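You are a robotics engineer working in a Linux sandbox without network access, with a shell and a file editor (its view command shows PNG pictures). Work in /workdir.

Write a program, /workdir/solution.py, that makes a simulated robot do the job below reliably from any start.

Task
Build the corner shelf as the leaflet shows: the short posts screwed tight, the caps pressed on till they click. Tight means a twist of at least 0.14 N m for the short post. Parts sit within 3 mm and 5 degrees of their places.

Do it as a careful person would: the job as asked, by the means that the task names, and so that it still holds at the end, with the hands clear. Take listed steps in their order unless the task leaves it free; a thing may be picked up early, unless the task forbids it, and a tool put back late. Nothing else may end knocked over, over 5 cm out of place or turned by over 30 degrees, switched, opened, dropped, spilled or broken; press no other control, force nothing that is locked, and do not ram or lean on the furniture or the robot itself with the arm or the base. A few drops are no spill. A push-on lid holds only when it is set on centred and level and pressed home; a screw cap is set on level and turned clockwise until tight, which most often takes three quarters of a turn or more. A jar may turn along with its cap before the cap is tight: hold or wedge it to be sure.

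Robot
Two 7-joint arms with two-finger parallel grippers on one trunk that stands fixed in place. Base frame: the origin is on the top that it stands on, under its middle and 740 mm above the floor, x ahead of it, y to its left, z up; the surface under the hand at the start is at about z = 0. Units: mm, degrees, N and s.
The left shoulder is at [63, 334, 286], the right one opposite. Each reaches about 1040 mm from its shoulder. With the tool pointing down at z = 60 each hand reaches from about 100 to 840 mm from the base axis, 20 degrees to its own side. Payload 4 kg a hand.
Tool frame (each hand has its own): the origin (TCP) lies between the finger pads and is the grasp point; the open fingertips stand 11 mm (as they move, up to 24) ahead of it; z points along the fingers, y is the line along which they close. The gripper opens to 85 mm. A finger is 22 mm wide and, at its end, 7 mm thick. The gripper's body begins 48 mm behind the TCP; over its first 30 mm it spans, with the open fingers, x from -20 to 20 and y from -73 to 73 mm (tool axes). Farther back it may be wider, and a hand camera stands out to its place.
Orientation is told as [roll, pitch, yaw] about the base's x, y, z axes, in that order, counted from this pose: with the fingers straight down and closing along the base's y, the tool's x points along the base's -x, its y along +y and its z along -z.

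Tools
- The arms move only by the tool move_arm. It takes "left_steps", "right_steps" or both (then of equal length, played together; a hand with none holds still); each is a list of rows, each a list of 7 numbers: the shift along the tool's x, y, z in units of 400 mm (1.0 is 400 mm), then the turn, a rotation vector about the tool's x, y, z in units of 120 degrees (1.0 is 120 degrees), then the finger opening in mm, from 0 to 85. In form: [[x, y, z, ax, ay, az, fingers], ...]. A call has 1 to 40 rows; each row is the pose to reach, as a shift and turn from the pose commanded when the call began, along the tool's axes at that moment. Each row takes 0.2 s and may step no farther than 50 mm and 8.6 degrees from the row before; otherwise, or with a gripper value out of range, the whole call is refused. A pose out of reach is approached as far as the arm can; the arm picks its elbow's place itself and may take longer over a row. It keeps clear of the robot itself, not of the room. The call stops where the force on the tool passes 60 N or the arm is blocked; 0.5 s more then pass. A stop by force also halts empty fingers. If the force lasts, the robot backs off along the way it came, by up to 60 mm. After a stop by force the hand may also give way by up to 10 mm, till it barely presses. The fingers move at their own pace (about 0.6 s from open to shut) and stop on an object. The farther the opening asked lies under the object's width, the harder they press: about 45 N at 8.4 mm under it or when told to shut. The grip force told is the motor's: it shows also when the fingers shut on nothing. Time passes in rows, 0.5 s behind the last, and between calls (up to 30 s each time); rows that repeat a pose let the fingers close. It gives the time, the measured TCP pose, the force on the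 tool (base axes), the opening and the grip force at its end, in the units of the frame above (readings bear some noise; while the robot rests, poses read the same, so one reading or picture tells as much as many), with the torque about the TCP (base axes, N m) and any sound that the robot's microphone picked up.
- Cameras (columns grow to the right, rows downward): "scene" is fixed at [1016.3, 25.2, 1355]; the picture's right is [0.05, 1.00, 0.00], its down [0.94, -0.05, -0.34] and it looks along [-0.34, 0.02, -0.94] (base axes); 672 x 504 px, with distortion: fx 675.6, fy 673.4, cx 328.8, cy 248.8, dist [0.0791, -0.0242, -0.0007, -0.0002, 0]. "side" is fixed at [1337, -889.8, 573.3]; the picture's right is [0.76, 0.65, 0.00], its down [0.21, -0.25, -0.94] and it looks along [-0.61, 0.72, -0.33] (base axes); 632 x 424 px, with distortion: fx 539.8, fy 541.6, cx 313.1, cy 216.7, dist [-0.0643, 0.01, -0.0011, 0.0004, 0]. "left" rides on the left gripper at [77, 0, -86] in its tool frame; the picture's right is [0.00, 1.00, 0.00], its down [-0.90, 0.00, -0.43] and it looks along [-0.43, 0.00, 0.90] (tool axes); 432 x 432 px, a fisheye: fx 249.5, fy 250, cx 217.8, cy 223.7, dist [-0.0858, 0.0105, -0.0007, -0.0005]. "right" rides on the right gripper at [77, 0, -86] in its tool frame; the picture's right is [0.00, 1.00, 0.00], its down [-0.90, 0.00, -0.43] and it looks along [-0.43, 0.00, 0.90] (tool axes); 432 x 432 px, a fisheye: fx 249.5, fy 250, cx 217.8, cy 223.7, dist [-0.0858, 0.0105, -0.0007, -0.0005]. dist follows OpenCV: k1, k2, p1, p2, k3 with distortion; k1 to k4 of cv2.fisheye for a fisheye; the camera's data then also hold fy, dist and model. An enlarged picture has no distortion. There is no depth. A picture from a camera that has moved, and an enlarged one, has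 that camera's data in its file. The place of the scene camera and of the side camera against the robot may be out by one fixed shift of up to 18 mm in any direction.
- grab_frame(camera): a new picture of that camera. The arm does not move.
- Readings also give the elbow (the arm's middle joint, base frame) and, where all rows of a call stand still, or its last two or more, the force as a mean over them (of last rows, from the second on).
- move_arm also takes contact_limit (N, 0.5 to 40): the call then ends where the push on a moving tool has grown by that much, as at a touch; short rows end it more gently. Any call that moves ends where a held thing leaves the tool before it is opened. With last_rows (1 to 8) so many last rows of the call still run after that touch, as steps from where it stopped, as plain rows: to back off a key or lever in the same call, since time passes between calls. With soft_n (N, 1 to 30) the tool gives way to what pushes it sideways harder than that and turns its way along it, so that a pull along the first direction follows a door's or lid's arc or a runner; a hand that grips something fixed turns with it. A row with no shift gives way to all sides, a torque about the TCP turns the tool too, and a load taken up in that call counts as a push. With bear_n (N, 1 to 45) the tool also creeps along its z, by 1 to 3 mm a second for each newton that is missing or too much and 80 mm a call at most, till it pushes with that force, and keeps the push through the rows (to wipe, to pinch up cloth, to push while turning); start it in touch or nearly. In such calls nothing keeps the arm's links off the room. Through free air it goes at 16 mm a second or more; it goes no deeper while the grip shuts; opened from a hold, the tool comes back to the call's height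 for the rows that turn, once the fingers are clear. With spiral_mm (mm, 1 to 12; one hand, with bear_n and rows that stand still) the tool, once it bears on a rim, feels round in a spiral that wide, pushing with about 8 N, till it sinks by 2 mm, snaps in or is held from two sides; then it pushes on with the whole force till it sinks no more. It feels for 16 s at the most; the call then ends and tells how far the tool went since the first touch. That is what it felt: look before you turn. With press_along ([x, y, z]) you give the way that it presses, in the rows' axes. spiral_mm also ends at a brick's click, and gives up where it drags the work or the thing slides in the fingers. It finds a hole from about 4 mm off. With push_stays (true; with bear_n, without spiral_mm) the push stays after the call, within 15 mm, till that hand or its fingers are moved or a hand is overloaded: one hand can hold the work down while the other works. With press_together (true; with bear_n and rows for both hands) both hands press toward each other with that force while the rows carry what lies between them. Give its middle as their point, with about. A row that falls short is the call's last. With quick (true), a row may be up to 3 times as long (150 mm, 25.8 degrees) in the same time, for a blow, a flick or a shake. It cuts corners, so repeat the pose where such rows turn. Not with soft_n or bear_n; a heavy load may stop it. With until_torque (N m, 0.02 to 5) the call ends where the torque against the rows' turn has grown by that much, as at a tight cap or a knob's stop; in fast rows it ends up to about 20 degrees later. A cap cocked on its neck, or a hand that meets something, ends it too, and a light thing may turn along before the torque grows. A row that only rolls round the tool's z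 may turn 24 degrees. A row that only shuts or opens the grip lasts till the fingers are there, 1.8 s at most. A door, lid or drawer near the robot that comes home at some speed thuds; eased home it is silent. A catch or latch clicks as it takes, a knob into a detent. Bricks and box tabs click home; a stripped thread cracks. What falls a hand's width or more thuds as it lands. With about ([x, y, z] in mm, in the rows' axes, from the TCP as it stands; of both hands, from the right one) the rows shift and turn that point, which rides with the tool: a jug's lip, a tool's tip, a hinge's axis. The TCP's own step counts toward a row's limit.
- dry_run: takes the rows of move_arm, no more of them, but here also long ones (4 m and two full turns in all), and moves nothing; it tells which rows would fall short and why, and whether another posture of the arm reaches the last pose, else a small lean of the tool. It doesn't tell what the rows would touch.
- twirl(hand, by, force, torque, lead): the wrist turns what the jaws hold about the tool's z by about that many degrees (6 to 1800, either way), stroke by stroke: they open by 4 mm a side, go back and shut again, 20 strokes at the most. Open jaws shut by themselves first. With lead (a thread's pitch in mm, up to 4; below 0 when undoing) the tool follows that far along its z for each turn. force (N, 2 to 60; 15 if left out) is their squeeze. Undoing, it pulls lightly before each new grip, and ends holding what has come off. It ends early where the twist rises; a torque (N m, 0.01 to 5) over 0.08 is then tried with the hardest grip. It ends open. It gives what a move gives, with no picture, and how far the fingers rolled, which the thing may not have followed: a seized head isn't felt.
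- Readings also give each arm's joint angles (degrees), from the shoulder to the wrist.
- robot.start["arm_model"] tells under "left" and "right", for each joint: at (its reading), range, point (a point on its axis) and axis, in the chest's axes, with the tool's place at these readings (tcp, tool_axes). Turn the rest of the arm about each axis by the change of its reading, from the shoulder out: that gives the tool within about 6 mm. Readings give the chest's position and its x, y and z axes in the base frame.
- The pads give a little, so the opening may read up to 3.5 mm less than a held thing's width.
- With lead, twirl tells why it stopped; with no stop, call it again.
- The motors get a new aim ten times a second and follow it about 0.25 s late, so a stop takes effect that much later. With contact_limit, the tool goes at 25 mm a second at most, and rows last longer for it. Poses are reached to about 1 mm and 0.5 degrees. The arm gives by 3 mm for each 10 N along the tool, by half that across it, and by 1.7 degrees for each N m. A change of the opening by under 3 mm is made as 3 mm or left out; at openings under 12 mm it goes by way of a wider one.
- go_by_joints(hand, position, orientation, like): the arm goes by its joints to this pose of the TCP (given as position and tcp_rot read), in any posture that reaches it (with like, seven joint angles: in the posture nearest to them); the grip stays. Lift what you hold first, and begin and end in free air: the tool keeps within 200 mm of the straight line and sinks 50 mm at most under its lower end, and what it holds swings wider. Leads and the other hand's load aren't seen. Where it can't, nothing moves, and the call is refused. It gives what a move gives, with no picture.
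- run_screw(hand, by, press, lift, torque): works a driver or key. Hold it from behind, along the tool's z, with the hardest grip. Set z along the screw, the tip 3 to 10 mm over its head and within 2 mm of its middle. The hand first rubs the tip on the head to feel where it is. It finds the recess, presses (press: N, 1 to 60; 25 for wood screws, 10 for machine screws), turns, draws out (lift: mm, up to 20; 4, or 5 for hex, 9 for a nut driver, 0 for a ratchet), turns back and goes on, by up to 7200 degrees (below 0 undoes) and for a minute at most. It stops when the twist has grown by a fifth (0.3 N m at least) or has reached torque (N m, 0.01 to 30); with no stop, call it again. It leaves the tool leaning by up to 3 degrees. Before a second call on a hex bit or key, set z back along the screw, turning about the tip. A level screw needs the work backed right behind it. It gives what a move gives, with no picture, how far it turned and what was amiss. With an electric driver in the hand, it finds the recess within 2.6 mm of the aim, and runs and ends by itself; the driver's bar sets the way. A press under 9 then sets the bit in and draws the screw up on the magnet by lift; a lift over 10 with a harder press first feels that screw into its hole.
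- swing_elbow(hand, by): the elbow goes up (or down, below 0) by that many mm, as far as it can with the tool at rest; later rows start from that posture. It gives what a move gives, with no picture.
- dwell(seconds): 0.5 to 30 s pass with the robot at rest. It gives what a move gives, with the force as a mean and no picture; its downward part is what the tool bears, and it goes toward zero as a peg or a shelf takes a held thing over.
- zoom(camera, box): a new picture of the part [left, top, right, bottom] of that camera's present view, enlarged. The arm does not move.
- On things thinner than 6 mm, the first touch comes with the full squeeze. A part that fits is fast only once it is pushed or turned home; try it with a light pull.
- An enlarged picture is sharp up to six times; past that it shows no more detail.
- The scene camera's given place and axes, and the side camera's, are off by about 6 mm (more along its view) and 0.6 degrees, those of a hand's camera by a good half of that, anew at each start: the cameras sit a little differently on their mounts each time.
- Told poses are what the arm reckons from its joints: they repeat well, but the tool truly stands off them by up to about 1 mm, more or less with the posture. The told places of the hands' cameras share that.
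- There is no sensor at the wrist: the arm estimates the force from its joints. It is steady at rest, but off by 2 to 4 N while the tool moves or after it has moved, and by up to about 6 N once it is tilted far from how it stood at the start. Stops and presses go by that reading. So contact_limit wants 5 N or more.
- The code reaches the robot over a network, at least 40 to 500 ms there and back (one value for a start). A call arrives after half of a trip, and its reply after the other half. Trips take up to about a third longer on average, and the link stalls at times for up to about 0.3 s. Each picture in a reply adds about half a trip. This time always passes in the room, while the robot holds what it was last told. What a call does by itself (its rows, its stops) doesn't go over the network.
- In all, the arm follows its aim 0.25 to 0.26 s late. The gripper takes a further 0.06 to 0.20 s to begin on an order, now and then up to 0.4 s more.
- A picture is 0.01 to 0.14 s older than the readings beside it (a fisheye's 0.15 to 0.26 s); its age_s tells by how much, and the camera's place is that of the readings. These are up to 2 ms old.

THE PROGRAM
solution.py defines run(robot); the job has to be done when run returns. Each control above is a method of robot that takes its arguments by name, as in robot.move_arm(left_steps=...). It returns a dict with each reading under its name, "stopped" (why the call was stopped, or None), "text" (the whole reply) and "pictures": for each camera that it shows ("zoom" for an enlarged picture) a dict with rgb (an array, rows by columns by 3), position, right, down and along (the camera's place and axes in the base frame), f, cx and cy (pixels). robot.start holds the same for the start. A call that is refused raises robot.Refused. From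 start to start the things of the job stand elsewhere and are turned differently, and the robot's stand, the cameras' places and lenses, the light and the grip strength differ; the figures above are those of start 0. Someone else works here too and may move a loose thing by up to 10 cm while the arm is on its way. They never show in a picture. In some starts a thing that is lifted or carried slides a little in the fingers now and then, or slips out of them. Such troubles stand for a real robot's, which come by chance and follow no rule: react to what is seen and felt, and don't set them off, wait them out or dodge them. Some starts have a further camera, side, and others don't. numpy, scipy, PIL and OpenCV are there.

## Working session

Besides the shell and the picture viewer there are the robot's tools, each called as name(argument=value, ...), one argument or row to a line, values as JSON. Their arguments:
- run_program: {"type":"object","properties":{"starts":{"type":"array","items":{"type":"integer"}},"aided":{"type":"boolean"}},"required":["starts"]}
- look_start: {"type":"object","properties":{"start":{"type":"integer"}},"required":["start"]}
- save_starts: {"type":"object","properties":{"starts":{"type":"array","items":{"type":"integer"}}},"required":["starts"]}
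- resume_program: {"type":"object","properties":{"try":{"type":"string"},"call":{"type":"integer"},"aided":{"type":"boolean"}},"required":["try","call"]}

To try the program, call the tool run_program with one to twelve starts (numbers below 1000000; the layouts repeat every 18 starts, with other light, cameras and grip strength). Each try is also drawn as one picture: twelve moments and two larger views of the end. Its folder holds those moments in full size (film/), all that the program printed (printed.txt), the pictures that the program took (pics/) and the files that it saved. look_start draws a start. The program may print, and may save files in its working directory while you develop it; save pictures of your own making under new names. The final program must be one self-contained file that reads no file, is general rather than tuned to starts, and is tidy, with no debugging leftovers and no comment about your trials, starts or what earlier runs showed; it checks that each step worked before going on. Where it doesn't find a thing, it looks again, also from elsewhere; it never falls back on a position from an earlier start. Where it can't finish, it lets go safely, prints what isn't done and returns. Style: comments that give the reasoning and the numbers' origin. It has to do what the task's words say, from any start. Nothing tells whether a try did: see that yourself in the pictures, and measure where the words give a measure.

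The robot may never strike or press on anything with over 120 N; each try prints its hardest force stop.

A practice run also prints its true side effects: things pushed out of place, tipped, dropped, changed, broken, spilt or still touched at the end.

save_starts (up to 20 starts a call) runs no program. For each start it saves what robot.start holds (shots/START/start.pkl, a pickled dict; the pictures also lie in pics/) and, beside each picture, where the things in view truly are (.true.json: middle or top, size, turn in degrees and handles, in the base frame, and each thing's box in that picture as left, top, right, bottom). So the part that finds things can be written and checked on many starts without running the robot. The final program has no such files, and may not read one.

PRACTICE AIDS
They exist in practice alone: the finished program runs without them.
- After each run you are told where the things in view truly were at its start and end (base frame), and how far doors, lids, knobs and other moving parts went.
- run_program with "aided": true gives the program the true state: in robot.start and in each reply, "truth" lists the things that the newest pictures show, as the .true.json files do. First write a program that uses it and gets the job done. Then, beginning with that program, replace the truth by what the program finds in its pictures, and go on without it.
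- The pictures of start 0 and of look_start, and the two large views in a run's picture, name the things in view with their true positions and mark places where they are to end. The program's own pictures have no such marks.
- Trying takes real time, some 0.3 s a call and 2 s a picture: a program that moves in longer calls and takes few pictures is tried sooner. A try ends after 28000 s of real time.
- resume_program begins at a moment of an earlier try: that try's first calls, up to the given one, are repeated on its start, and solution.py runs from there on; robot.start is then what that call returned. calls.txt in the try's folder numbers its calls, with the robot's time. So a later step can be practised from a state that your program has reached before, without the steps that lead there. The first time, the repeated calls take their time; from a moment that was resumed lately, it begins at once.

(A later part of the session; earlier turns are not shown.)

```bash
cd /workdir/dev && cat d2_spot.py e_room.py f_eyes.py
```

```text
def placed(kind, middle, axis=Z, spin=0.0):
    R = swing(Z, axis) @ turn(Z * spin)
    return Pose(middle - R @ kind.middle, R)


@functools.lru_cache(maxsize=None)
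def attitudes(kind):
    """The ways in which a part can come to rest, about the origin, its lowest point at z = 0."""
    if isinstance(kind, Tier):
        return [placed(kind, Z * PLATE, Z, spin) for spin in range(0, 360, 4)]
    tilts = (0, 45, 90, 135, 180) if kind is CAP else (0, 90)
    poses = [placed(kind, np.zeros(3), turn(heading(way) * tilt) @ Z) for tilt in tilts
             for way in (range(0, 360, 30 if kind is CAP else 6) if tilt % 180 else [0])]
    return [pose + Z * -pose(kind.skin)[:, 2].min() for pose in poses]


def spot(view, kind, poses, centre, half, cell=2.0, count=3):
    """Slides the outline of each attitude over a level patch of the room, `half` mm to all sides
    of `centre`. Gives the best places as (share of the outline that lies on edges, pose)."""
    eye, level = view.pose.p, centre[2] + min(pose(kind.middle)[2] for pose in poses)

    def flatten(points):
        return ((eye + (points - eye) * (level - eye[2]) / (points[:, 2:] - eye[2])) - centre)[:, :2] / cell

    outlines = []
    for pose in poses:
        pose = pose + centre
        parts = kind.edges(pose.inv()(eye), lambda p: flatten(pose(p)))
        marks = [(tone, int(round(bearing(normal) / 22.5)) % 16, *np.rint(at).astype(int))
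                 for points, normals, tone in parts if len(points) for at, normal in zip(flatten(pose(points)), normals)]
        outlines.append((pose, marks[::1 + len(marks) // 100]))
    inner = int(half / cell)
    rim = max(max(abs(i), abs(j)) for _, marks in outlines for _, _, i, j in marks)
    ticks = (np.arange(4 * (inner + rim) + 2) / 2 - inner - rim - 0.25) * cell
    plane = np.dstack([*np.meshgrid(centre[0] + ticks, centre[1] + ticks, indexing="ij"), np.full((len(ticks),) * 2, level)])
    patch = cv2.resize(view.sample(view.project(plane)), None, fx=0.5, fy=0.5, interpolation=cv2.INTER_AREA)
    known = cv2.erode(patch[..., 3], np.ones((3, 3))) > 0.999
    colour = cv2.blur(patch[..., :3], (3, 3))
    slope = np.stack([cv2.Sobel(patch[..., :3], -1, *order) / 4 for order in ((0, 1), (1, 0))], -1)

    @functools.lru_cache(maxsize=None)
    def response(tone, way):
        along, across = (slope @ heading(22.5 * way + extra)[:2].astype(np.float32) for extra in (0, 90))
        strength = contrast(tone, along, colour) - np.maximum(contrast(tone, across, colour), contrast(tone, -across, colour))
        sides = (np.roll(patch, np.rint(off * heading(22.5 * way)[:2]).astype(int), (0, 1)) for off in (1.5, -1.5))
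        strength = np.tanh(np.maximum(strength - 0.03, 0) / 0.2) * known * suits(tone, *sides, view.camera.mat)
        return (strength + cv2.dilate(strength, np.ones((3, 3)))) / 2

    side = 2 * inner + 1
    scores = np.array([sum(response(tone, way)[rim + i:rim + i + side, rim + j:rim + j + side]
                           for tone, way, i, j in marks) / len(marks) for _, marks in outlines])
    found = []
    for _ in range(count):
        k, i, j = np.unravel_index(scores.argmax(), scores.shape)
        found.append((float(scores[k, i, j]), outlines[k][0] + cell * vec(i - inner, j - inner, 0)))
        # Like attitudes nearby are the same find; unlike ones stay, as rival readings of it.
        alike = [angle(pose.axis, poses[k].axis) < 40 for pose in poses]
        near = int(min(kind.size, 60) / 2 / cell)
        scores[alike, max(i - near, 0):i + near + 1, max(j - near, 0):j + near + 1] = 0
    return found


# ---------------------------------------------------------------------------------------------
# The room, as far as it is known, and the choice of grips in it.
# ---------------------------------------------------------------------------------------------

class Room:
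    def __init__(self, base):
        self.base, self.parts = base, [base]
        self.jig, self.board = base.pose, base.pose.p[2] + BOARD_TOP
        base.built = True
        blocks = [((12, -15, -8), (158, 0, 6)), ((-15, 12, -8), (0, 158, 6)),            # the jig's bars
                  ((-500, -900, -23), (130, -410, 170)), ((-500, 530, -23), (200, 900, 170))]   # other workplaces
        blocks += [((231, y - 4, -8), (239, y + 4, 0)) for y in (-250, -185, -120, 25, 85, 145)]   # storage pins
        blocks += [((229, y - 6, -8), (241, y + 6, 10)) for y in (290, 355, 420)]
        blocks += [((x, y, -8), (x + 11, y + 77, 17)) for x in (39, 108) for y in (-222, 287)]   # the holed tiers' rests
        self.fixtures = [Part(Block(*block), base.pose) for block in blocks]
        self.fixtures += [Part(Block((170, -17, -8), (184, 17, 6)), base.pose @ Pose(R=turn(45 * Z))),   # the jig's stop
                          Part(Block((-150, -140, 0), (0, 310, 310)), base.pose @ Pose((-50, 0, -23), turn(-22 * Y)))]  # leaflet

    def loose(self, kind):
        return [part for part in self.parts if part.kind is kind and not part.built]

    def height(self, points):
        """How far the nearest of the points is off the table and the board."""
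        local = self.jig.inv()(points)
        local = local[local[:, 2] < local[:, 2].min() + 20]
        return min(local[:, 2].min() - TABLE_TOP, to_box(local, (*BOARD[0], -99), (*BOARD[1], BOARD_TOP)).min())

    def gap(self, points, skip=(), enough=25.0):
        """How far the nearest of the points is off all things, up to `enough`."""
        low, high = points.min(axis=0), points.max(axis=0)
        for thing in self.parts + self.fixtures:
            middle, reach = thing.middle, thing.kind.size + max(enough, 0)
            if thing not in skip and norm(middle - np.clip(middle, low, high)) < reach:
                near = points[((points - middle) ** 2).sum(axis=1) < reach ** 2]
                if len(near):
                    enough = min(enough, thing.kind.distance(thing.pose.inv()(near)).min())
        return float(enough)

    def floor(self, point):
        """The place under a point at which a part would lie: on a tier, or else on the board."""
        tops = [tier.middle[2] for tier in self.parts if isinstance(tier.kind, Tier) and tier.middle[2] < point[2]
                and tier.kind.distance(tier.pose.inv()([(*point[:2], tier.middle[2] - 4)]))[0] < 0]
        return vec(*point[:2], max(tops, default=self.board))

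    def floating(self, part):
        """How far a part is off what could bear it; below 0 if it sticks in that."""
        def below(thing):
            if isinstance(thing.kind, Block):
                return thing.pose(thing.kind.high)[2] < part.middle[2]
            return thing is not part and (thing.built or isinstance(thing.kind, Tier)) and thing.middle[2] < part.middle[2]

        points = part.pose(part.kind.skin)
        return min(self.height(points), self.gap(points, [thing for thing in self.parts + self.fixtures if not below(thing)], 60))

    def way_out(self, part, cloud=None):
        """The least level shift after which a part (or a cloud of points) can be lifted: it may lie under a tier's edge."""
        cloud = part.pose(part.kind.skin) if cloud is None else cloud
        least = min(self.gap(cloud, [part]), 2.5) - 1
        for length, way in [(0, 0), *itertools.product(range(10, 100, 10), range(0, 360, 30))]:
            path = [heading(way) * length + Z * up for up in range(5, 45, 6)] + [heading(way) * along for along in range(length, 0, -8)]
            if all(self.gap(cloud + shift, [part], 5) > least for shift in path):
                return heading(way) * (length and length + 5)
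        return None

    def rest(self, part, eye):
        """Pictures tell the depth least well, but a loose part rests on something, mostly flat."""
        for axis in (Z, -Z, part.pose.axis * (1, 1, 0) + 1e-9):
            if angle(part.pose.axis, axis) < 4:
                part.pose = Pose(part.middle, swing(part.pose.axis, axis) @ part.pose.R) @ Pose(-part.kind.middle)
        ray = part.middle - eye
        part.pose = part.pose + ray * -np.clip(self.floating(part), -3, 3) / ray[2]

    def free_places(self, part, count=5):
        """Roomy spots on the board, apart from each other."""
        spots = self.jig([(x, y, BOARD_TOP) for x in range(100, 270, 12) for y in range(-280, 330, 12)])
        room = np.array([self.gap(spot[None] + 5 * Z, [part], 60) for spot in spots])
        room -= 0.02 * np.linalg.norm(spots - self.jig((180, 85, 0)), axis=1)
        for _ in range(count):
            best = spots[room.argmax()]
            room[np.linalg.norm(spots - best, axis=1) < 70] = -np.inf
            yield best


MOST_LEAN = 56.0       # beyond this the wrist comes down among the things on the board
SLANTS = [0] + [sign * slant for slant in (15, 30, 37, 45, 53, 60, 75, 90, 105, 120, 135) for sign in (1, -1)]
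HOVER = 45.0           # the hand stops this far short of a grip, and looks once more


@functools.lru_cache(maxsize=None)
def holds(kind, slant):
    """Tool poses in a round part's frame, the jaws across it and `slant` degrees off its axis,
    each with a cost that grows as less of the pads bears on it and as its weight gains leverage."""
    R, tip, straight = DOWN @ turn(Y * slant), fingertip(kind.width), kind.straight
    band = np.array([(x, 0, z) for x in (-2.5, 0, 2.5) for z in np.arange(0.5, straight)])
    found = []
    for at in ([7.0] if kind is CAP else straight * vec(0.3, 0.5, 0.7, 0.87)):
        for depth in ((14.0,) if slant == 0 and kind is not CAP else (-1, 1, 3, 5, 7, 9)):
            for aside in ((0, -8, 8) if kind is CAP else (0,)):
                hold = Pose(Z * at - R @ vec(aside, 0, tip - depth), R)
                x, _, z = hold.inv()(band).T
                bearing_on = band[(abs(x) < 10.5) & (z < tip - 0.5) & (z > tip - 37)]
                length = len(bearing_on) / 3
                if length >= 4 and kind.distance(hold(gripper_skin(round(2 * kind.radius + 8)))).min() > 2:
                    lever = (bearing_on[:, 2].mean() - 0.55 * straight) * np.sin(np.radians(slant))
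                    found.append((3 * max(1 - length / min(straight, 20), 0) ** 2 + (lever / 30) ** 2 + (aside / 14) ** 2, hold))
    return found


def spun(pose, hold):
    """The tool poses that a hold gives on a round part: any way round if the part stands,
    with the jaws level if it lies. Each comes with the cost of its lean."""
    if abs(pose.axis[2]) > 0.96:
        spins = range(0, 360, 15)
    else:
        spins = bearing(pose.R[2]) + vec(0, 180)
    tools = (pose @ Pose(R=turn(Z * spin)) @ hold for spin in spins)
    return [((angle(tool.axis, -Z) / 60) ** 2, tool) for tool in tools if angle(tool.axis, -Z) < MOST_LEAN]


def cheapest(options, judge):
    """Of (cost, option) pairs, the one that is cheapest once `judge` has added its part.
    `judge` gives (further cost, result) and is slow, so hopeless options are not judged."""
    best = np.inf, None
    for cost, option in sorted(options, key=lambda pair: pair[0]):
        if cost > best[0] - 0.1:
            break
        further, result = judge(option)
        if cost + further < best[0]:
            best = cost + further, result
    return best


def strain(hand, *poses):
    """Cost of the arm's posture at these poses."""
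    cost = 0.0
    for pose in poses:
        q = hand.posture(pose)
        if q is None:
            return np.inf
        cost = max(cost, max(1 - hand.chain.margin(q) / 25, 0) + max(1 - q[5] / 35, 0) + abs(q[2]) / 100)
    return cost


def crowding(room, hand, part, tool):
    """Cost of opening and shutting the jaws round a part at this tool pose, and how wide they may open."""
    width = part.kind.width
    if norm(hand.wrist(tool)) > REACH or room.height(tool(gripper_skin(round(width)))) < 1.3:
        return np.inf, None
    best = np.inf, None
    for extra, cost in ((14, 0), (9, 0.3), (5, 1.0)):
        skin = gripper_skin(round(width + extra))
        points = np.vstack([(tool + tool.axis * -back)(skin) for back in (0, 15, 30)])
        gap = room.gap(points, [part], 10)
        if gap > 1 and room.height(points) > 1.3:
            best = min(best, (cost + 3 * (1 - gap / 10) ** 2, (tool, width + extra)), key=lambda pair: pair[0])
        if best[0] < 0.3:
            break
    if best[1] is None:
        return best
    return best[0] + strain(hand, tool, tool + tool.axis * -HOVER), best[1]


class Transfer:
    """How a part gets from where it is to a goal."""

    def __init__(self, hand, part, hold, pick, place):
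        self.hand, self.part, self.hold = hand, part, hold
        (self.pick, self.pick_opening), (self.place, self.place_opening) = pick, place
        self.goal = self.place @ hold.inv()

    def undone(self):
        """The transfer that puts the part back."""
        return Transfer(self.hand, self.part, self.hold, (self.place, self.place_opening), (self.pick, self.pick_opening))

    def aimed(self, goal):
        """The tool pose that puts the part at a goal, for how it really sits in the hand."""
        carried = self.hand.carried
        if isinstance(self.part.kind, Tier):
            return goal @ carried.inv()
        R = swing(self.place.R @ carried.axis, goal.axis) @ self.place.R
        return Pose(goal.p - R @ carried.p, R)


def standing_up(room, hands, part, pose):
    """Cost of the grip that would stand a part up if it lay in this pose."""
    options = [(cost + lean, (hand, tool)) for slant in (45, -45) for cost, hold in holds(part.kind, slant)
               for lean, tool in spun(pose, hold) for hand in hands]
    return cheapest(options, lambda option: crowding(room, option[0], part, option[1]))[0]


def plan_transfer(room, hands, part, goals):
    """The cheapest transfer of a round part to one of the goals (poses with costs), and its cost."""
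    def judge(option):
        hand, hold, picks = option
        pick_cost, pick = cheapest(picks, lambda tool: crowding(room, hand, part, tool))
        if pick is None:
            return np.inf, None
        places = [(cost + lean + 0.3 * (norm(hand.wrist(tool)) > 640), tool) for cost, goal in goals for lean, tool in spun(goal, hold)]
        place_cost, place = cheapest(places, lambda tool: crowding(room, hand, part, tool))
        return pick_cost + place_cost - leans[id(hold)], place and Transfer(hand, part, hold, pick, place)

    options, leans = [], {}
    for slant in SLANTS if goals else ():
        for cost, hold in holds(part.kind, slant):
            picks, places = spun(part.pose, hold), spun(goals[0][1], hold)
            if not (picks and places):
                break
            leans[id(hold)] = min(lean for lean, _ in picks) + min(lean for lean, _ in places)
            options += [(cost + leans[id(hold)] + 0.5 * (hand.side * part.middle[1] < 0), (hand, hold, picks)) for hand in hands]
    return cheapest(options, judge)


def plan_tier(room, hands, tier, goal):
    """A tier is held by a lip, level with its centre of mass (72 mm from the corner) so that it does not swing."""
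    def judge(option):
        hand, hold = option
        (pick_cost, pick), (place_cost, place) = (crowding(room, hand, tier, pose @ hold) for pose in (tier.pose, goal))
        return pick_cost + place_cost, pick and place and Transfer(hand, tier, hold, pick, place)

    options, height = [], PLATE + 2.5 + fingertip(LIP_THICK)
    for along, (way, lip), back in itertools.product((72, 62, 85, 100), ((0, X), (90, Y)), (0, 180)):
        hold = Pose(lip * along + (X + Y - lip) * LIP_THICK / 2 + Z * height, down(way + back))
        options += [(abs(along - 72) / 15 + back / 180 + 0.5 * (hand.side * tier.middle[1] < 0), (hand, hold)) for hand in hands]
    return cheapest(options, judge)


# ---------------------------------------------------------------------------------------------
# Getting about and looking.
# ---------------------------------------------------------------------------------------------

class Mishap(Exception):
    """A step went wrong in a way that a fresh look and another go may mend."""


class OutOfSight(Mishap):
    """The hand cannot get its camera over a place."""


def travel(room, hand, goal):
    """Up, across and down, no higher than needed: what may slip should not fall far."""
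    cloud = gripper_skin(round(hand.width))
    if hand.held:
        cloud = np.vstack([cloud, hand.carried(hand.held.kind.skin)])

    def free(pose):
        points = pose(cloud)
        return room is None or min(room.gap(points, [hand.held]), room.height(points)) >= 18

    start = hand.aim
    for height in np.arange(max(start.p[2], goal.p[2]), 460, 20):
        ends = [hand.drawn_in(Pose((*pose.p[:2], height), pose.R)) for pose in (start, goal)]
        if not all(map(free, ends)):
            continue
        ways = ([hand.drawn_in(pose) for pose in way] for way in glides(*ends))
        way = next((way for way in ways if hand.chain.follows(way, hand.joints)), None)
        if way is None:
            break
        if all(map(free, way)):
            if hand.play(line(start, ends[0]) + way + line(ends[1], goal)):
                return
            if hand.reply["stopped"]:
                raise Mishap(f"the {hand.name} hand was stopped on its way: {hand.reply['stopped']}")
            break
    # The rows would run a joint into its limit, so the arm changes its posture high above the work.
    high = [hand.drawn_in(Pose((*pose.p[:2], 400), swing(pose.axis, -Z) @ pose.R)) for pose in (hand.aim, goal)]
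    hand.move(hand.drawn_in(Pose(high[0].p, hand.aim.R)))
    hand.jump(high[1])
    if hand.reply["stopped"] or not hand.move(hand.drawn_in(Pose(high[1].p, goal.R)), goal):
        raise Mishap(f"the {hand.name} hand did not get to its goal")


def snap(hand, *frames):
    """An enlarged picture of each set of points, once the arm has come to rest."""
    hand.rest()
    boxes = [hand.camera.box(hand.pose, points) for points in frames]
    pictures = [hand.robot.zoom(camera=hand.name, box=box)["pictures"]["zoom"] for box in boxes]
    # A picture's axes are told with more digits than the tool's.
    return [View(picture, hand.camera, Pose(hand.pose.p, camera_pose(picture).R @ hand.camera.told.R.T), hand.width)
            for picture in pictures]


def camera_at(hand, place, side, lean=0.0):
    """The tool pose that puts the hand's camera at a place."""
    R = down(side, lean)
    return Pose(place - R @ hand.camera.mount.p, R)


def look(room, hand, centre, radius, skip=(), frames=None):
    """Pictures from two places above, 30 degrees apart. The fingers leave a window of 28 degrees to
    either side of the tool's direction, which sets the least distance."""
    def judge(option):
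        side, eyes = option
        tools = [camera_at(hand, eye, side) for eye in eyes]
        if any(norm(hand.wrist(tool)) > REACH or room.gap(tool(gripper_skin(85))) < 20 for tool in tools):
            return np.inf, None
        blocked = sum(room.gap(np.linspace(centre + Z * 12, eye, 40), skip, 8) < 8 for eye in eyes)
        return blocked + strain(hand, *tools), tools

    options, now = [], bearing(hand.aim.R[:, 0])
    for side, further, aside in itertools.product(range(0, 360, 45), (0, 50, 120, 200), range(-1, 8)):
        distance = max(215, 2.2 * radius) + further
        middle = centre + Z * distance + (aside >= 0) * heading(45 * aside) * 0.25 * distance
        if (middle - centre) @ heading(side) > radius - 0.5 * distance:
            eyes = sorted((middle + heading(side + way) * 0.27 * distance for way in (90, -90)), key=lambda eye: norm(eye - hand.aim.p))
            options.append((further / 100 + 0.4 * (aside >= 0) + abs(wrap(side - now)) / 400, (side, eyes)))
    tools = cheapest(options, judge)[1]
    if tools is None:
        raise OutOfSight(f"the {hand.name} hand cannot look there")
    views = []
    for tool in tools:
        travel(room, hand, tool)
        views += snap(hand, *(frames or [lathe([(0, radius), (0.6 * radius, 0.7 * radius)]) + centre]))
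    return views


def readings(room, kind, views, centre, half):
    """Ways to read close-ups as a round part of this kind that rests near `centre`: (merit, part)."""
    def tried(pose):
        pose = fit(kind, pose, views, (3, 3, 3, 6, 6, 6), (3, 2, 1.5))
        part = Part(kind, fit(kind, pose, views, reaches=(1.5, 1, 1)))
        return support(kind, part.pose, views) * np.exp(-(room.floating(part) / 10) ** 2), part

    starts = []
    for view in views:
        for score, seen in spot(view, kind, attitudes(kind), centre, half, 1.5, 4 + int(half / 15)):
            # One picture leaves the depth open: the part may be down on the table, or lean from the board's edge.
            ray = seen(kind.middle) - view.pose.p
            leans = [(-8, -14), (-8, 14)] if kind is not CAP and abs(seen.axis[2]) < 0.5 else [(-8, 0)]
            for drop, lean in [(0, 0), (-15, 0)] + leans:
                pose = placed(kind, seen(kind.middle) + ray * drop / ray[2], turn(np.cross(Z, seen.axis) * lean) @ seen.axis)
                if score > 0.3 and abs(room.floating(Part(kind, pose))) < 6:
                    starts.append(pose)
    found = [tried(pose) for pose in starts]
    # A hard shadow along one side can draw a fit off, and one end may lie on something: doubtful ones are begun again.
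    if found and max(merit for merit, _ in found) < 0.55:
        for pose in starts[:1] + starts[len(starts) // 2:][:1]:
            found += [tried(pose + heading(way) * 3) for way in range(0, 360, 60)]
            found += [tried(placed(kind, pose(kind.middle) + Z * 8, turn(np.cross(Z, pose.axis) * lean) @ pose.axis)) for lean in (-14, 14)]
    # A post's body suits either way round, so the spigot has to decide.
    if kind is not CAP:
        found += [tried(part.pose @ Pose(Z * kind.body, turn(X * 180))) for merit, part in found if merit > 0.4 and part.tilt > 45]
    return found


def tier_reading(room, views, centre, heights):
    """The best way to read two wide pictures as a loose tier near `centre`, however it leans: (merit, part)."""
    found = [(0.0, None)]
    for view, height in itertools.product(views, heights):
        for _, pose in spot(view, HOLED, attitudes(HOLED), vec(*centre[:2], height), 70, 3, 2):
            pose = fit(HOLED, pose, views, (30, 30, 30, 20, 20, 10), (16, 12, 8, 6, 4, 3, 2, 1.5, 1, 1))
            if all(norm(pose.p - other.pose.p) > 12 for other in room.parts if isinstance(other.kind, Tier)):
                found.append((support(HOLED, pose, views), Part(HOLED, pose)))
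    return max(found, key=lambda entry: entry[0])
```

```bash
cd /workdir/dev && cat g_job.py
```

```text
# ---------------------------------------------------------------------------------------------
# Finding the kit and handling its parts.
# ---------------------------------------------------------------------------------------------

KIT = {SHORT: 3, LONG: 3, CAP: 3, HOLED: 2}


def mat_shades(base, views):
    """How the board's mat looks in these pictures: the coolest third of what shows of the board."""
    grid = np.stack(np.meshgrid(*(np.arange(a + 10, b - 10, 5) for a, b in BOARD.T), [BOARD_TOP]), -1)
    colours = np.vstack([view.sample(view.project(base(grid[:, :, 0]))).reshape(-1, 4) for view in views])
    found = shades(colours[colours[:, 3] > 0.999])
    return np.median(found[found[:, 1] <= np.percentile(found[:, 1], 33)], axis=0)


def overlap(a, b):
    """Whether the core of round part a lies in b, so that not both can be real."""
    core = a.kind.middle + (a.kind.skin - a.kind.middle) * (0.5, 0.5, 0.8)
    return b.kind.distance(b.pose.inv()(a.pose(core))).min() < -1.5 or norm(a.middle - b.middle) < 15


def centred(kind, carried):
    """A round part's pose in the tool frame, once the pads have brought its axis between them."""
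    return Pose(carried(kind.middle) * (1, 0, 1), swing(carried.axis, carried.axis * (1, 0, 1)) @ carried.R) @ Pose(-kind.middle)


class Bench:
    def __init__(self, robot):
        self.robot, self.room = robot, None
        self.hands = [Hand(robot, name) for name in ("right", "left")]
        pictures = robot.start["pictures"]
        for hand in self.hands:
            hand.camera = Camera(pictures[hand.name], hand.pose.inv() @ camera_pose(pictures[hand.name]))
        self.scene = Camera(pictures["scene"], camera_pose(pictures["scene"]))
        self.busy = self.hands[0]
        self.bases = {}         # the bottom tier's pose as each arm reckons it

    @staticmethod
    def home(hand):
        """High up on its own side: out of the other arm's way and of the scene camera's sight."""
        return Pose((450, 450 * hand.side, 390), down(0))

    def park(self, hand):
        if norm(hand.aim.p - self.home(hand).p) > 5:
            travel(self.room, hand, self.home(hand))

    def use(self, hand):
        """Only one arm is over the work at a time."""
        for other in self.hands:
            if other is not hand:
                self.park(other)
        self.busy = hand
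        return hand

    def nearest(self, point):
        return self.use(self.hands[int(point[1] > 0)])

    def overview(self, points):
        picture = self.robot.zoom(camera="scene", box=self.scene.box(Pose(), points))["pictures"]["zoom"]
        return View(picture, self.scene, Pose())

    def set_up(self):
        """Finds the bottom tier, and calibrates all three cameras on it."""
        for hand in self.hands:
            hand.move(hand.aim + Z * max(390 - hand.aim.p[2], 0))
            hand.jump(self.home(hand))
        view = self.overview(corners((200, -600, 0), (800, 600, 0)))
        tiers = [fit(HOLED, pose, [view], (20, 20, 0.1, 0.1, 0.1, 5)) for y in (-330, 0, 330)
                 for score, pose in spot(view, HOLED, attitudes(HOLED), vec(500, y, 30), 200, 4, 3) if score > 0.5]
        # The bottom tier lies between the other two, and shows studs where they show holes.
        for rough in sorted(tiers, key=lambda pose: support(HOLED, pose, [view]) - support(BOTTOM, pose, [view])):
            if all(self.calibrate(hand, rough) for hand in self.hands):
                break
        else:
            raise Mishap("the bottom tier is not to be seen")
        self.room = Room(Part(BOTTOM, self.bases[self.hands[0]].towards(self.bases[self.hands[1]], 0.5)))
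        base = self.room.base.pose
        self.scene.mat = mat_shades(base, [view])
        view = self.overview(base(corners((-40, -40, 0), (210, 210, 0))))
        self.scene.told = self.scene.told + (base.p - fit(BOTTOM, rough + Z * (base.p - rough.p), [view], (20, 20, 0.1, 0.1, 0.1, 5)).p)
        fit(BOTTOM, base, [view], np.full(6, 0.01), camera=self.scene)

    def calibrate(self, hand, rough):
        """Six pictures from all round tell the tier's place apart from the camera's mounting error.
        The tier's height is known from the top that it stands on, which fixes the scale."""
        middle, views = rough(vec(75, 75, 0)), []
        for side, lean, offset in ((-90, 0, (-60, -70, 270)), (-90, 0, (90, -30, 240)), (0, 0, (70, -60, 270)),
                                   (90, 0, (90, 40, 240)), (90, 0, (-60, 70, 270)), (70 * hand.side, 25, (70, 170 * hand.side, 220))):
            travel(None, hand, camera_at(hand, middle + offset, side, lean))
            views += snap(hand, rough(np.vstack([ring(195, 0, 8, span=90), corners((-20, -20, 0), (0, 190, 30))])))
        travel(None, hand, self.home(hand))
        pose = spot(views[1], HOLED, attitudes(HOLED), vec(*middle[:2], -TABLE_TOP), 60, 3, 1)[0][1]
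        hand.camera.error = np.zeros(6)
        pose = fit(BOTTOM, pose, views, (20, 20, 0.3, 0.2, 0.2, 5), (10, 8, 6, 4, 3, 2, 1.5, 1, 1), hand.camera)
        self.bases[hand], hand.camera.mat = pose, mat_shades(pose, views)
        return support(BOTTOM, pose, views) > max(0.45, support(HOLED, pose, views))

    def missing(self, kind):
        return KIT[kind] - sum(part.kind is kind for part in self.room.parts)

    def tiles(self):
        """The board and the table round it, in four enlarged pictures of the scene camera."""
        for hand in self.hands:
            self.park(hand)
        middles = self.room.jig([(165, y, BOARD_TOP) for y in (-305, -55, 195, 445)])
        return [(middle, self.overview(middle + corners((-260, -190, 0), (260, 190, 0)))) for middle in middles]

    def survey_tiers(self):
        """Finds the loose tiers anew. One that the scene camera misses may have come down on the shelf."""
        room, tiles = self.room, self.tiles()
        before, built = room.loose(HOLED), [part for part in room.parts if part.built]
        room.parts = [part for part in room.parts if part not in before]
        hints = [(score, Part(HOLED, fit(HOLED, pose, [view], (10, 10, 3, 1, 1, 5)))) for middle, view in tiles
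                 for score, pose in spot(view.without(built), HOLED, attitudes(HOLED), middle + vec(-60, 0, 25), 150, 4, 2)]
        hints.sort(key=lambda hint: -hint[0])

        def fresh(part):
            return self.missing(HOLED) and all(norm((part.middle - other.middle)[:2]) > 80 for other in room.loose(HOLED))

        for score, part in hints:
            if score > 0.6 and fresh(part):
                room.parts.append(part)
        if self.missing(HOLED):
            top = max(part.pose(part.kind.skin)[:, 2].max() for part in built)
            self.inspect_tier(vec(*room.base.middle[:2], top), top - vec(0, 25, 50, 80))
        for _, part in hints[:5]:
            if fresh(part):
                self.inspect_tier(part.middle, room.board + vec(0, 25, 50, 80))

    def inspect_tier(self, centre, heights):
        room = self.room
        views = look(room, self.nearest(centre), centre, 145, room.parts)
        merit, part = tier_reading(room, views, centre, heights)
        if merit > 0.45:
            room.parts.append(part)
            return part
        return None

    def survey(self, wanted):
        """Finds the loose round parts anew. The scene camera tells where to look, the close-ups what is there."""
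        room, hints = self.room, []
        before = [part for kind in PEGS for part in room.loose(kind)]
        tiles = self.tiles()
        room.parts = [part for part in room.parts if part not in before]
        for middle, view in tiles:
            view = view.without(room.parts)
            for kind, x in itertools.product(PEGS, (-125, 125)):
                hints += [(score, Part(kind, pose)) for score, pose in spot(view, kind, attitudes(kind), middle + X * x, 126, 2, 5)]
        hints.sort(key=lambda hint: -hint[0])
        likely = [hint for score, hint in hints if score > 0.45]
        room.parts += [part for part in before if any(hint.kind is part.kind and norm((hint.middle - part.middle)[:2]) < 12 for hint in likely)]
        looked = []

        def follow(point, half=45.0):
            if all(norm(point - place) > 0.6 * half for place in looked):
                looked.append(point)
                with contextlib.suppress(OutOfSight):
                    self.inspect(room.floor(point), half)

        def unexplained(hint):
            return self.missing(hint.kind) and not any(overlap(hint, part) for part in room.parts)

        # Upright long posts are in the hands' way, so they count as there until they have been looked at.
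        tall = [hint for hint in likely if hint.kind is LONG and hint.tilt < 10 and unexplained(hint)][:self.missing(LONG)]
        room.parts += tall
        for hint in tall + likely:
            if hint in room.parts or unexplained(hint):
                follow(vec(*hint.middle[:2], room.board))
        # What is still missing may have fallen onto a tier, or lie where the scene camera cannot make it out.
        tiers = room.loose(HOLED) + [max((part for part in room.parts if part.built and isinstance(part.kind, Tier)), key=lambda tier: tier.middle[2])]
        further = [(tier.middle + Z, 75) for tier in tiers[::-1]]
        further += [(vec(*hint.middle[:2], room.board), 45) for _, hint in hints if hint.kind is wanted and unexplained(hint)][:5]
        grid = room.jig([(x, y, BOARD_TOP) for x in (-10, 115, 240) for y in range(-340, 560, 125)])
        further += [(point, 66) for point in sorted(grid, key=lambda point: norm(point - room.base.middle))]
        for point, half in further:
            if wanted in PEGS and self.missing(wanted):
                follow(point, half)

    def inspect(self, centre, half):
        """Renews what is known of the loose round parts whose middles lie within `half` of a place."""
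        room = self.room

        def there(part):
            off = part.middle - centre
            return part.kind in PEGS and not part.built and np.abs(off[:2]).max() < half and -25 < off[2] < 75

        before = [part for part in room.parts if there(part)]
        views = look(room, self.nearest(centre), centre, half + 40, before)
        room.parts = [part for part in room.parts if part not in before]
        covers = [part for part in room.parts if part.middle[2] > centre[2] + 8 and (part.built or part.kind is HOLED)]
        views = [view.without(covers) for view in views]
        found = [entry for kind in PEGS for entry in readings(room, kind, views, centre, half + 6)]
        for merit, part in sorted(found, key=lambda entry: -entry[0]):
            # In the arm's own shadow edges are faint: less will do for a part that lies as it was last seen.
            known = any(old.kind is part.kind and norm(old.middle - part.middle) < 5 and angle(old.pose.axis, part.pose.axis) < 10 for old in before)
            if merit > 0.42 - 0.14 * known and self.missing(part.kind) and not any(overlap(part, other) for other in room.parts):
                room.rest(part, views[0].pose.p / 2 + views[1].pose.p / 2)
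                room.parts.append(part)
        return [part for part in room.parts if there(part)]

    def approach(self, hand, part, tool, opening):
        """Brings the open jaws round a part, after a last look from close by:
        it may have been moved while the arm was on its way."""
        room, kind, before = self.room, part.kind, part.pose
        self.use(hand).grip(opening)
        travel(room, hand, tool + tool.axis * -HOVER)
        covers = [other for other in room.loose(HOLED) if other.middle[2] > part.middle[2] + 10]
        views = [view.without(covers) for view in snap(hand, *frames(part))]
        part.pose = fit(kind, before, views, (1.5, 1.5, 1.5, 1, 1, 1), (3, 2, 1.5, 1, 1))
        if support(kind, part.pose, views) < 0.3:
            raise Mishap(f"a {kind.name} is no longer where it was")
        if kind in PEGS and not part.built:
            room.rest(part, views[0].pose.p)
        tool = part.pose @ before.inv() @ tool
        hand.settle(tool + tool.axis * -22)
        hand.move(hand.aim + tool.axis * 22, step=5, contact_limit=10)
        if norm(hand.pose.p - tool.p) > 3:
            raise Mishap(f"the fingers met something on their way to a {kind.name}")

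    def take(self, plan):
        """Grips a part as planned and lifts it."""
        room, hand, part = self.room, plan.hand, plan.part
        self.approach(hand, part, plan.pick, plan.pick_opening)
        hand.grip(0)
        hand.plan, hand.carried = plan, hand.pose.inv() @ part.pose
        self.check_grip(hand)
        if part.kind in PEGS:
            hand.carried = centred(part.kind, hand.carried)
            shift = room.way_out(part, np.vstack([part.pose(part.kind.skin), hand.pose(gripper_skin(round(hand.width)))]))
            if shift is not None and shift.any():
                hand.move(hand.aim + shift, step=5, contact_limit=15)
        plan.pick = hand.aim
        if not hand.move(hand.aim + Z * 40, step=15):
            raise Mishap(f"a {part.kind.name} did not come up")
        self.check_grip(hand)

    def check_grip(self, hand):
        """The opening reads up to 3.5 mm under the width of what is held."""
        if not -4 < hand.width - hand.held.kind.width < 2.5:
            raise Mishap(f"a {hand.held.kind.name} is not in the {hand.name} hand as it should be")

    def look_in_hand(self, hand):
        """Measures how the held part sits now: it can slide and turn between the pads, but no more.
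        One camera tells its depth only to some 3 mm, so the pose in which it was gripped stands
        unless the picture clearly speaks against it."""
        kind, carried, doubt = hand.held.kind, hand.carried, vec(4, 4, 4, 4, 4, 1)
        if kind in PEGS:
            # Turned so that its own y is the tool's, which makes the doubts easy to state.
            carried, doubt = carried @ Pose(R=turn(Z * (bearing(carried.R[1]) - 90))), vec(4, 0.5, 4, 0.5, 4, 0.1)
        pads = Pose(Z * (fingertip(kind.width) - 8))
        near = [(0, 0, 0), (-7, 0, 0), (7, 0, 0), (0, 7, 0), (0, -5, 0), (0, 0, -8), (0, 0, 8)]
        for margin, slides in ((12, near), (30, itertools.product((-10, 0, 10), (0, 10), range(-36, 37, 12)))):
            views = snap(hand, *frames(Part(kind, hand.pose @ carried), margin))
            self.check_grip(hand)
            tool = views[0].carrier
            starts = [tool @ pads.nudged(vec(x, 0, z, 0, lean, 0)) @ pads.inv() @ carried for x, z, lean in slides]
            poses = [fit(kind, tool @ carried, views, np.minimum(doubt, 0.3), (2, 1.5, 1, 1))]
            poses += [fit(kind, start, views, doubt, (5, 4, 3, 2, 1.5, 1, 1)) for start in starts]
            merits = [support(kind, pose, views) + 0.17 * (pose is poses[0]) for pose in poses]
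            hand.seen = tool @ carried, poses, merits
            if max(merits) > 0.42:
                hand.carried = tool.inv() @ poses[int(np.argmax(merits))]
                return
        raise Mishap(f"a {kind.name} is not to be seen in the {hand.name} hand")

    def let_go(self, hand):
        plan, hand.plan = hand.plan, None
        plan.part.pose = hand.pose @ hand.carried
        hand.grip(plan.place_opening)
        hand.withdraw(hand.aim.axis * -HOVER)

    def set_down(self, plan):
        """Sets the held part down, feeling for what it comes to rest on."""
        hand = plan.hand
        hand.plan = plan
        travel(self.room, hand, plan.place + Z * 30)
        clear = 8
        try:
            self.look_in_hand(hand)
        except Mishap:
            clear = 30
        hand.move(plan.aimed(plan.goal) + Z * clear, step=10)
        hand.feel(Z * -(clear + 4))
        self.let_go(hand)

    def awkwardness(self, part):
        """The handiest part is taken first, which may free the others; but before all one that has fallen onto a tier."""
        room = self.room
        shift, cost = room.way_out(part), plan_transfer(room, self.hands, part, [(0, part.pose)])[0]
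        return cost + (10 if shift is None else norm(shift) / 10) + part.tilt / 30 - 20 * (room.floor(part.middle)[2] > room.board)

    def fetch(self, kind, goal):
        """Gets a round part of this kind into a hand, held so that it can go to its goal, and gives the plan."""
        room = self.room
        if not room.loose(kind):
            raise Mishap(f"no {kind.name} is to be seen")
        part = min(room.loose(kind), key=self.awkwardness)
        for _ in range(4):
            near = [found for found in self.inspect(room.floor(part.middle), 25) if found.kind is kind]
            if not near:
                raise Mishap(f"a {kind.name} is no longer where it was")
            part = min(near, key=lambda found: norm(found.middle - part.middle))
            plan, final = self.choose(part, goal)
            if plan is None:
                raise Mishap(f"there is no room to grip a {kind.name}")
            self.take(plan)
            if final:
                return plan
            self.set_down(plan)
        raise Mishap(f"a {kind.name} does not stay as it is set down")

    def choose(self, part, goal):
        """The next move for a part: to its goal if it can be turned upright on the way, else upright
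        onto the board, else flat onto the board so that it can be stood up from there."""
        room, kind = self.room, part.kind

        def upright():
            return [(0.1 * rank, placed(kind, spot + kind.middle)) for rank, spot in enumerate(room.free_places(part))]

        def flat():
            poses = [placed(kind, spot + Z * kind.radius, heading(way)) for spot in room.free_places(part) for way in range(90, 271, 45)]
            costs = [(standing_up(room, self.hands, part, pose), pose) for pose in poses]
            return [(cost, pose) for cost, pose in costs if cost < np.inf and norm(pose.p - part.pose.p) > 15]

        best = np.inf, None, False
        for handicap, goals in ((0, lambda: [(0, goal)]), (6, upright), (7, flat)):
            if best[0] > handicap + 1:
                cost, plan = plan_transfer(room, self.hands, part, goals())
                if cost + handicap < best[0]:
                    best = cost + handicap, plan, handicap == 0
        return best[1:]


def frames(part, margin=9.0):
    """What to enlarge in order to measure a part: a round one as a whole, a tier by its three corners."""
    if isinstance(part.kind, Tier):
        return [part.pose(lathe([(0, 29 + margin), (LIP_TOP, 29 + margin)], seat)) for seat in SEATS]
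    points = part.pose(part.kind.skin)
    return [np.vstack([points + step for step in margin * np.vstack([np.eye(3), -np.eye(3)])])]
```

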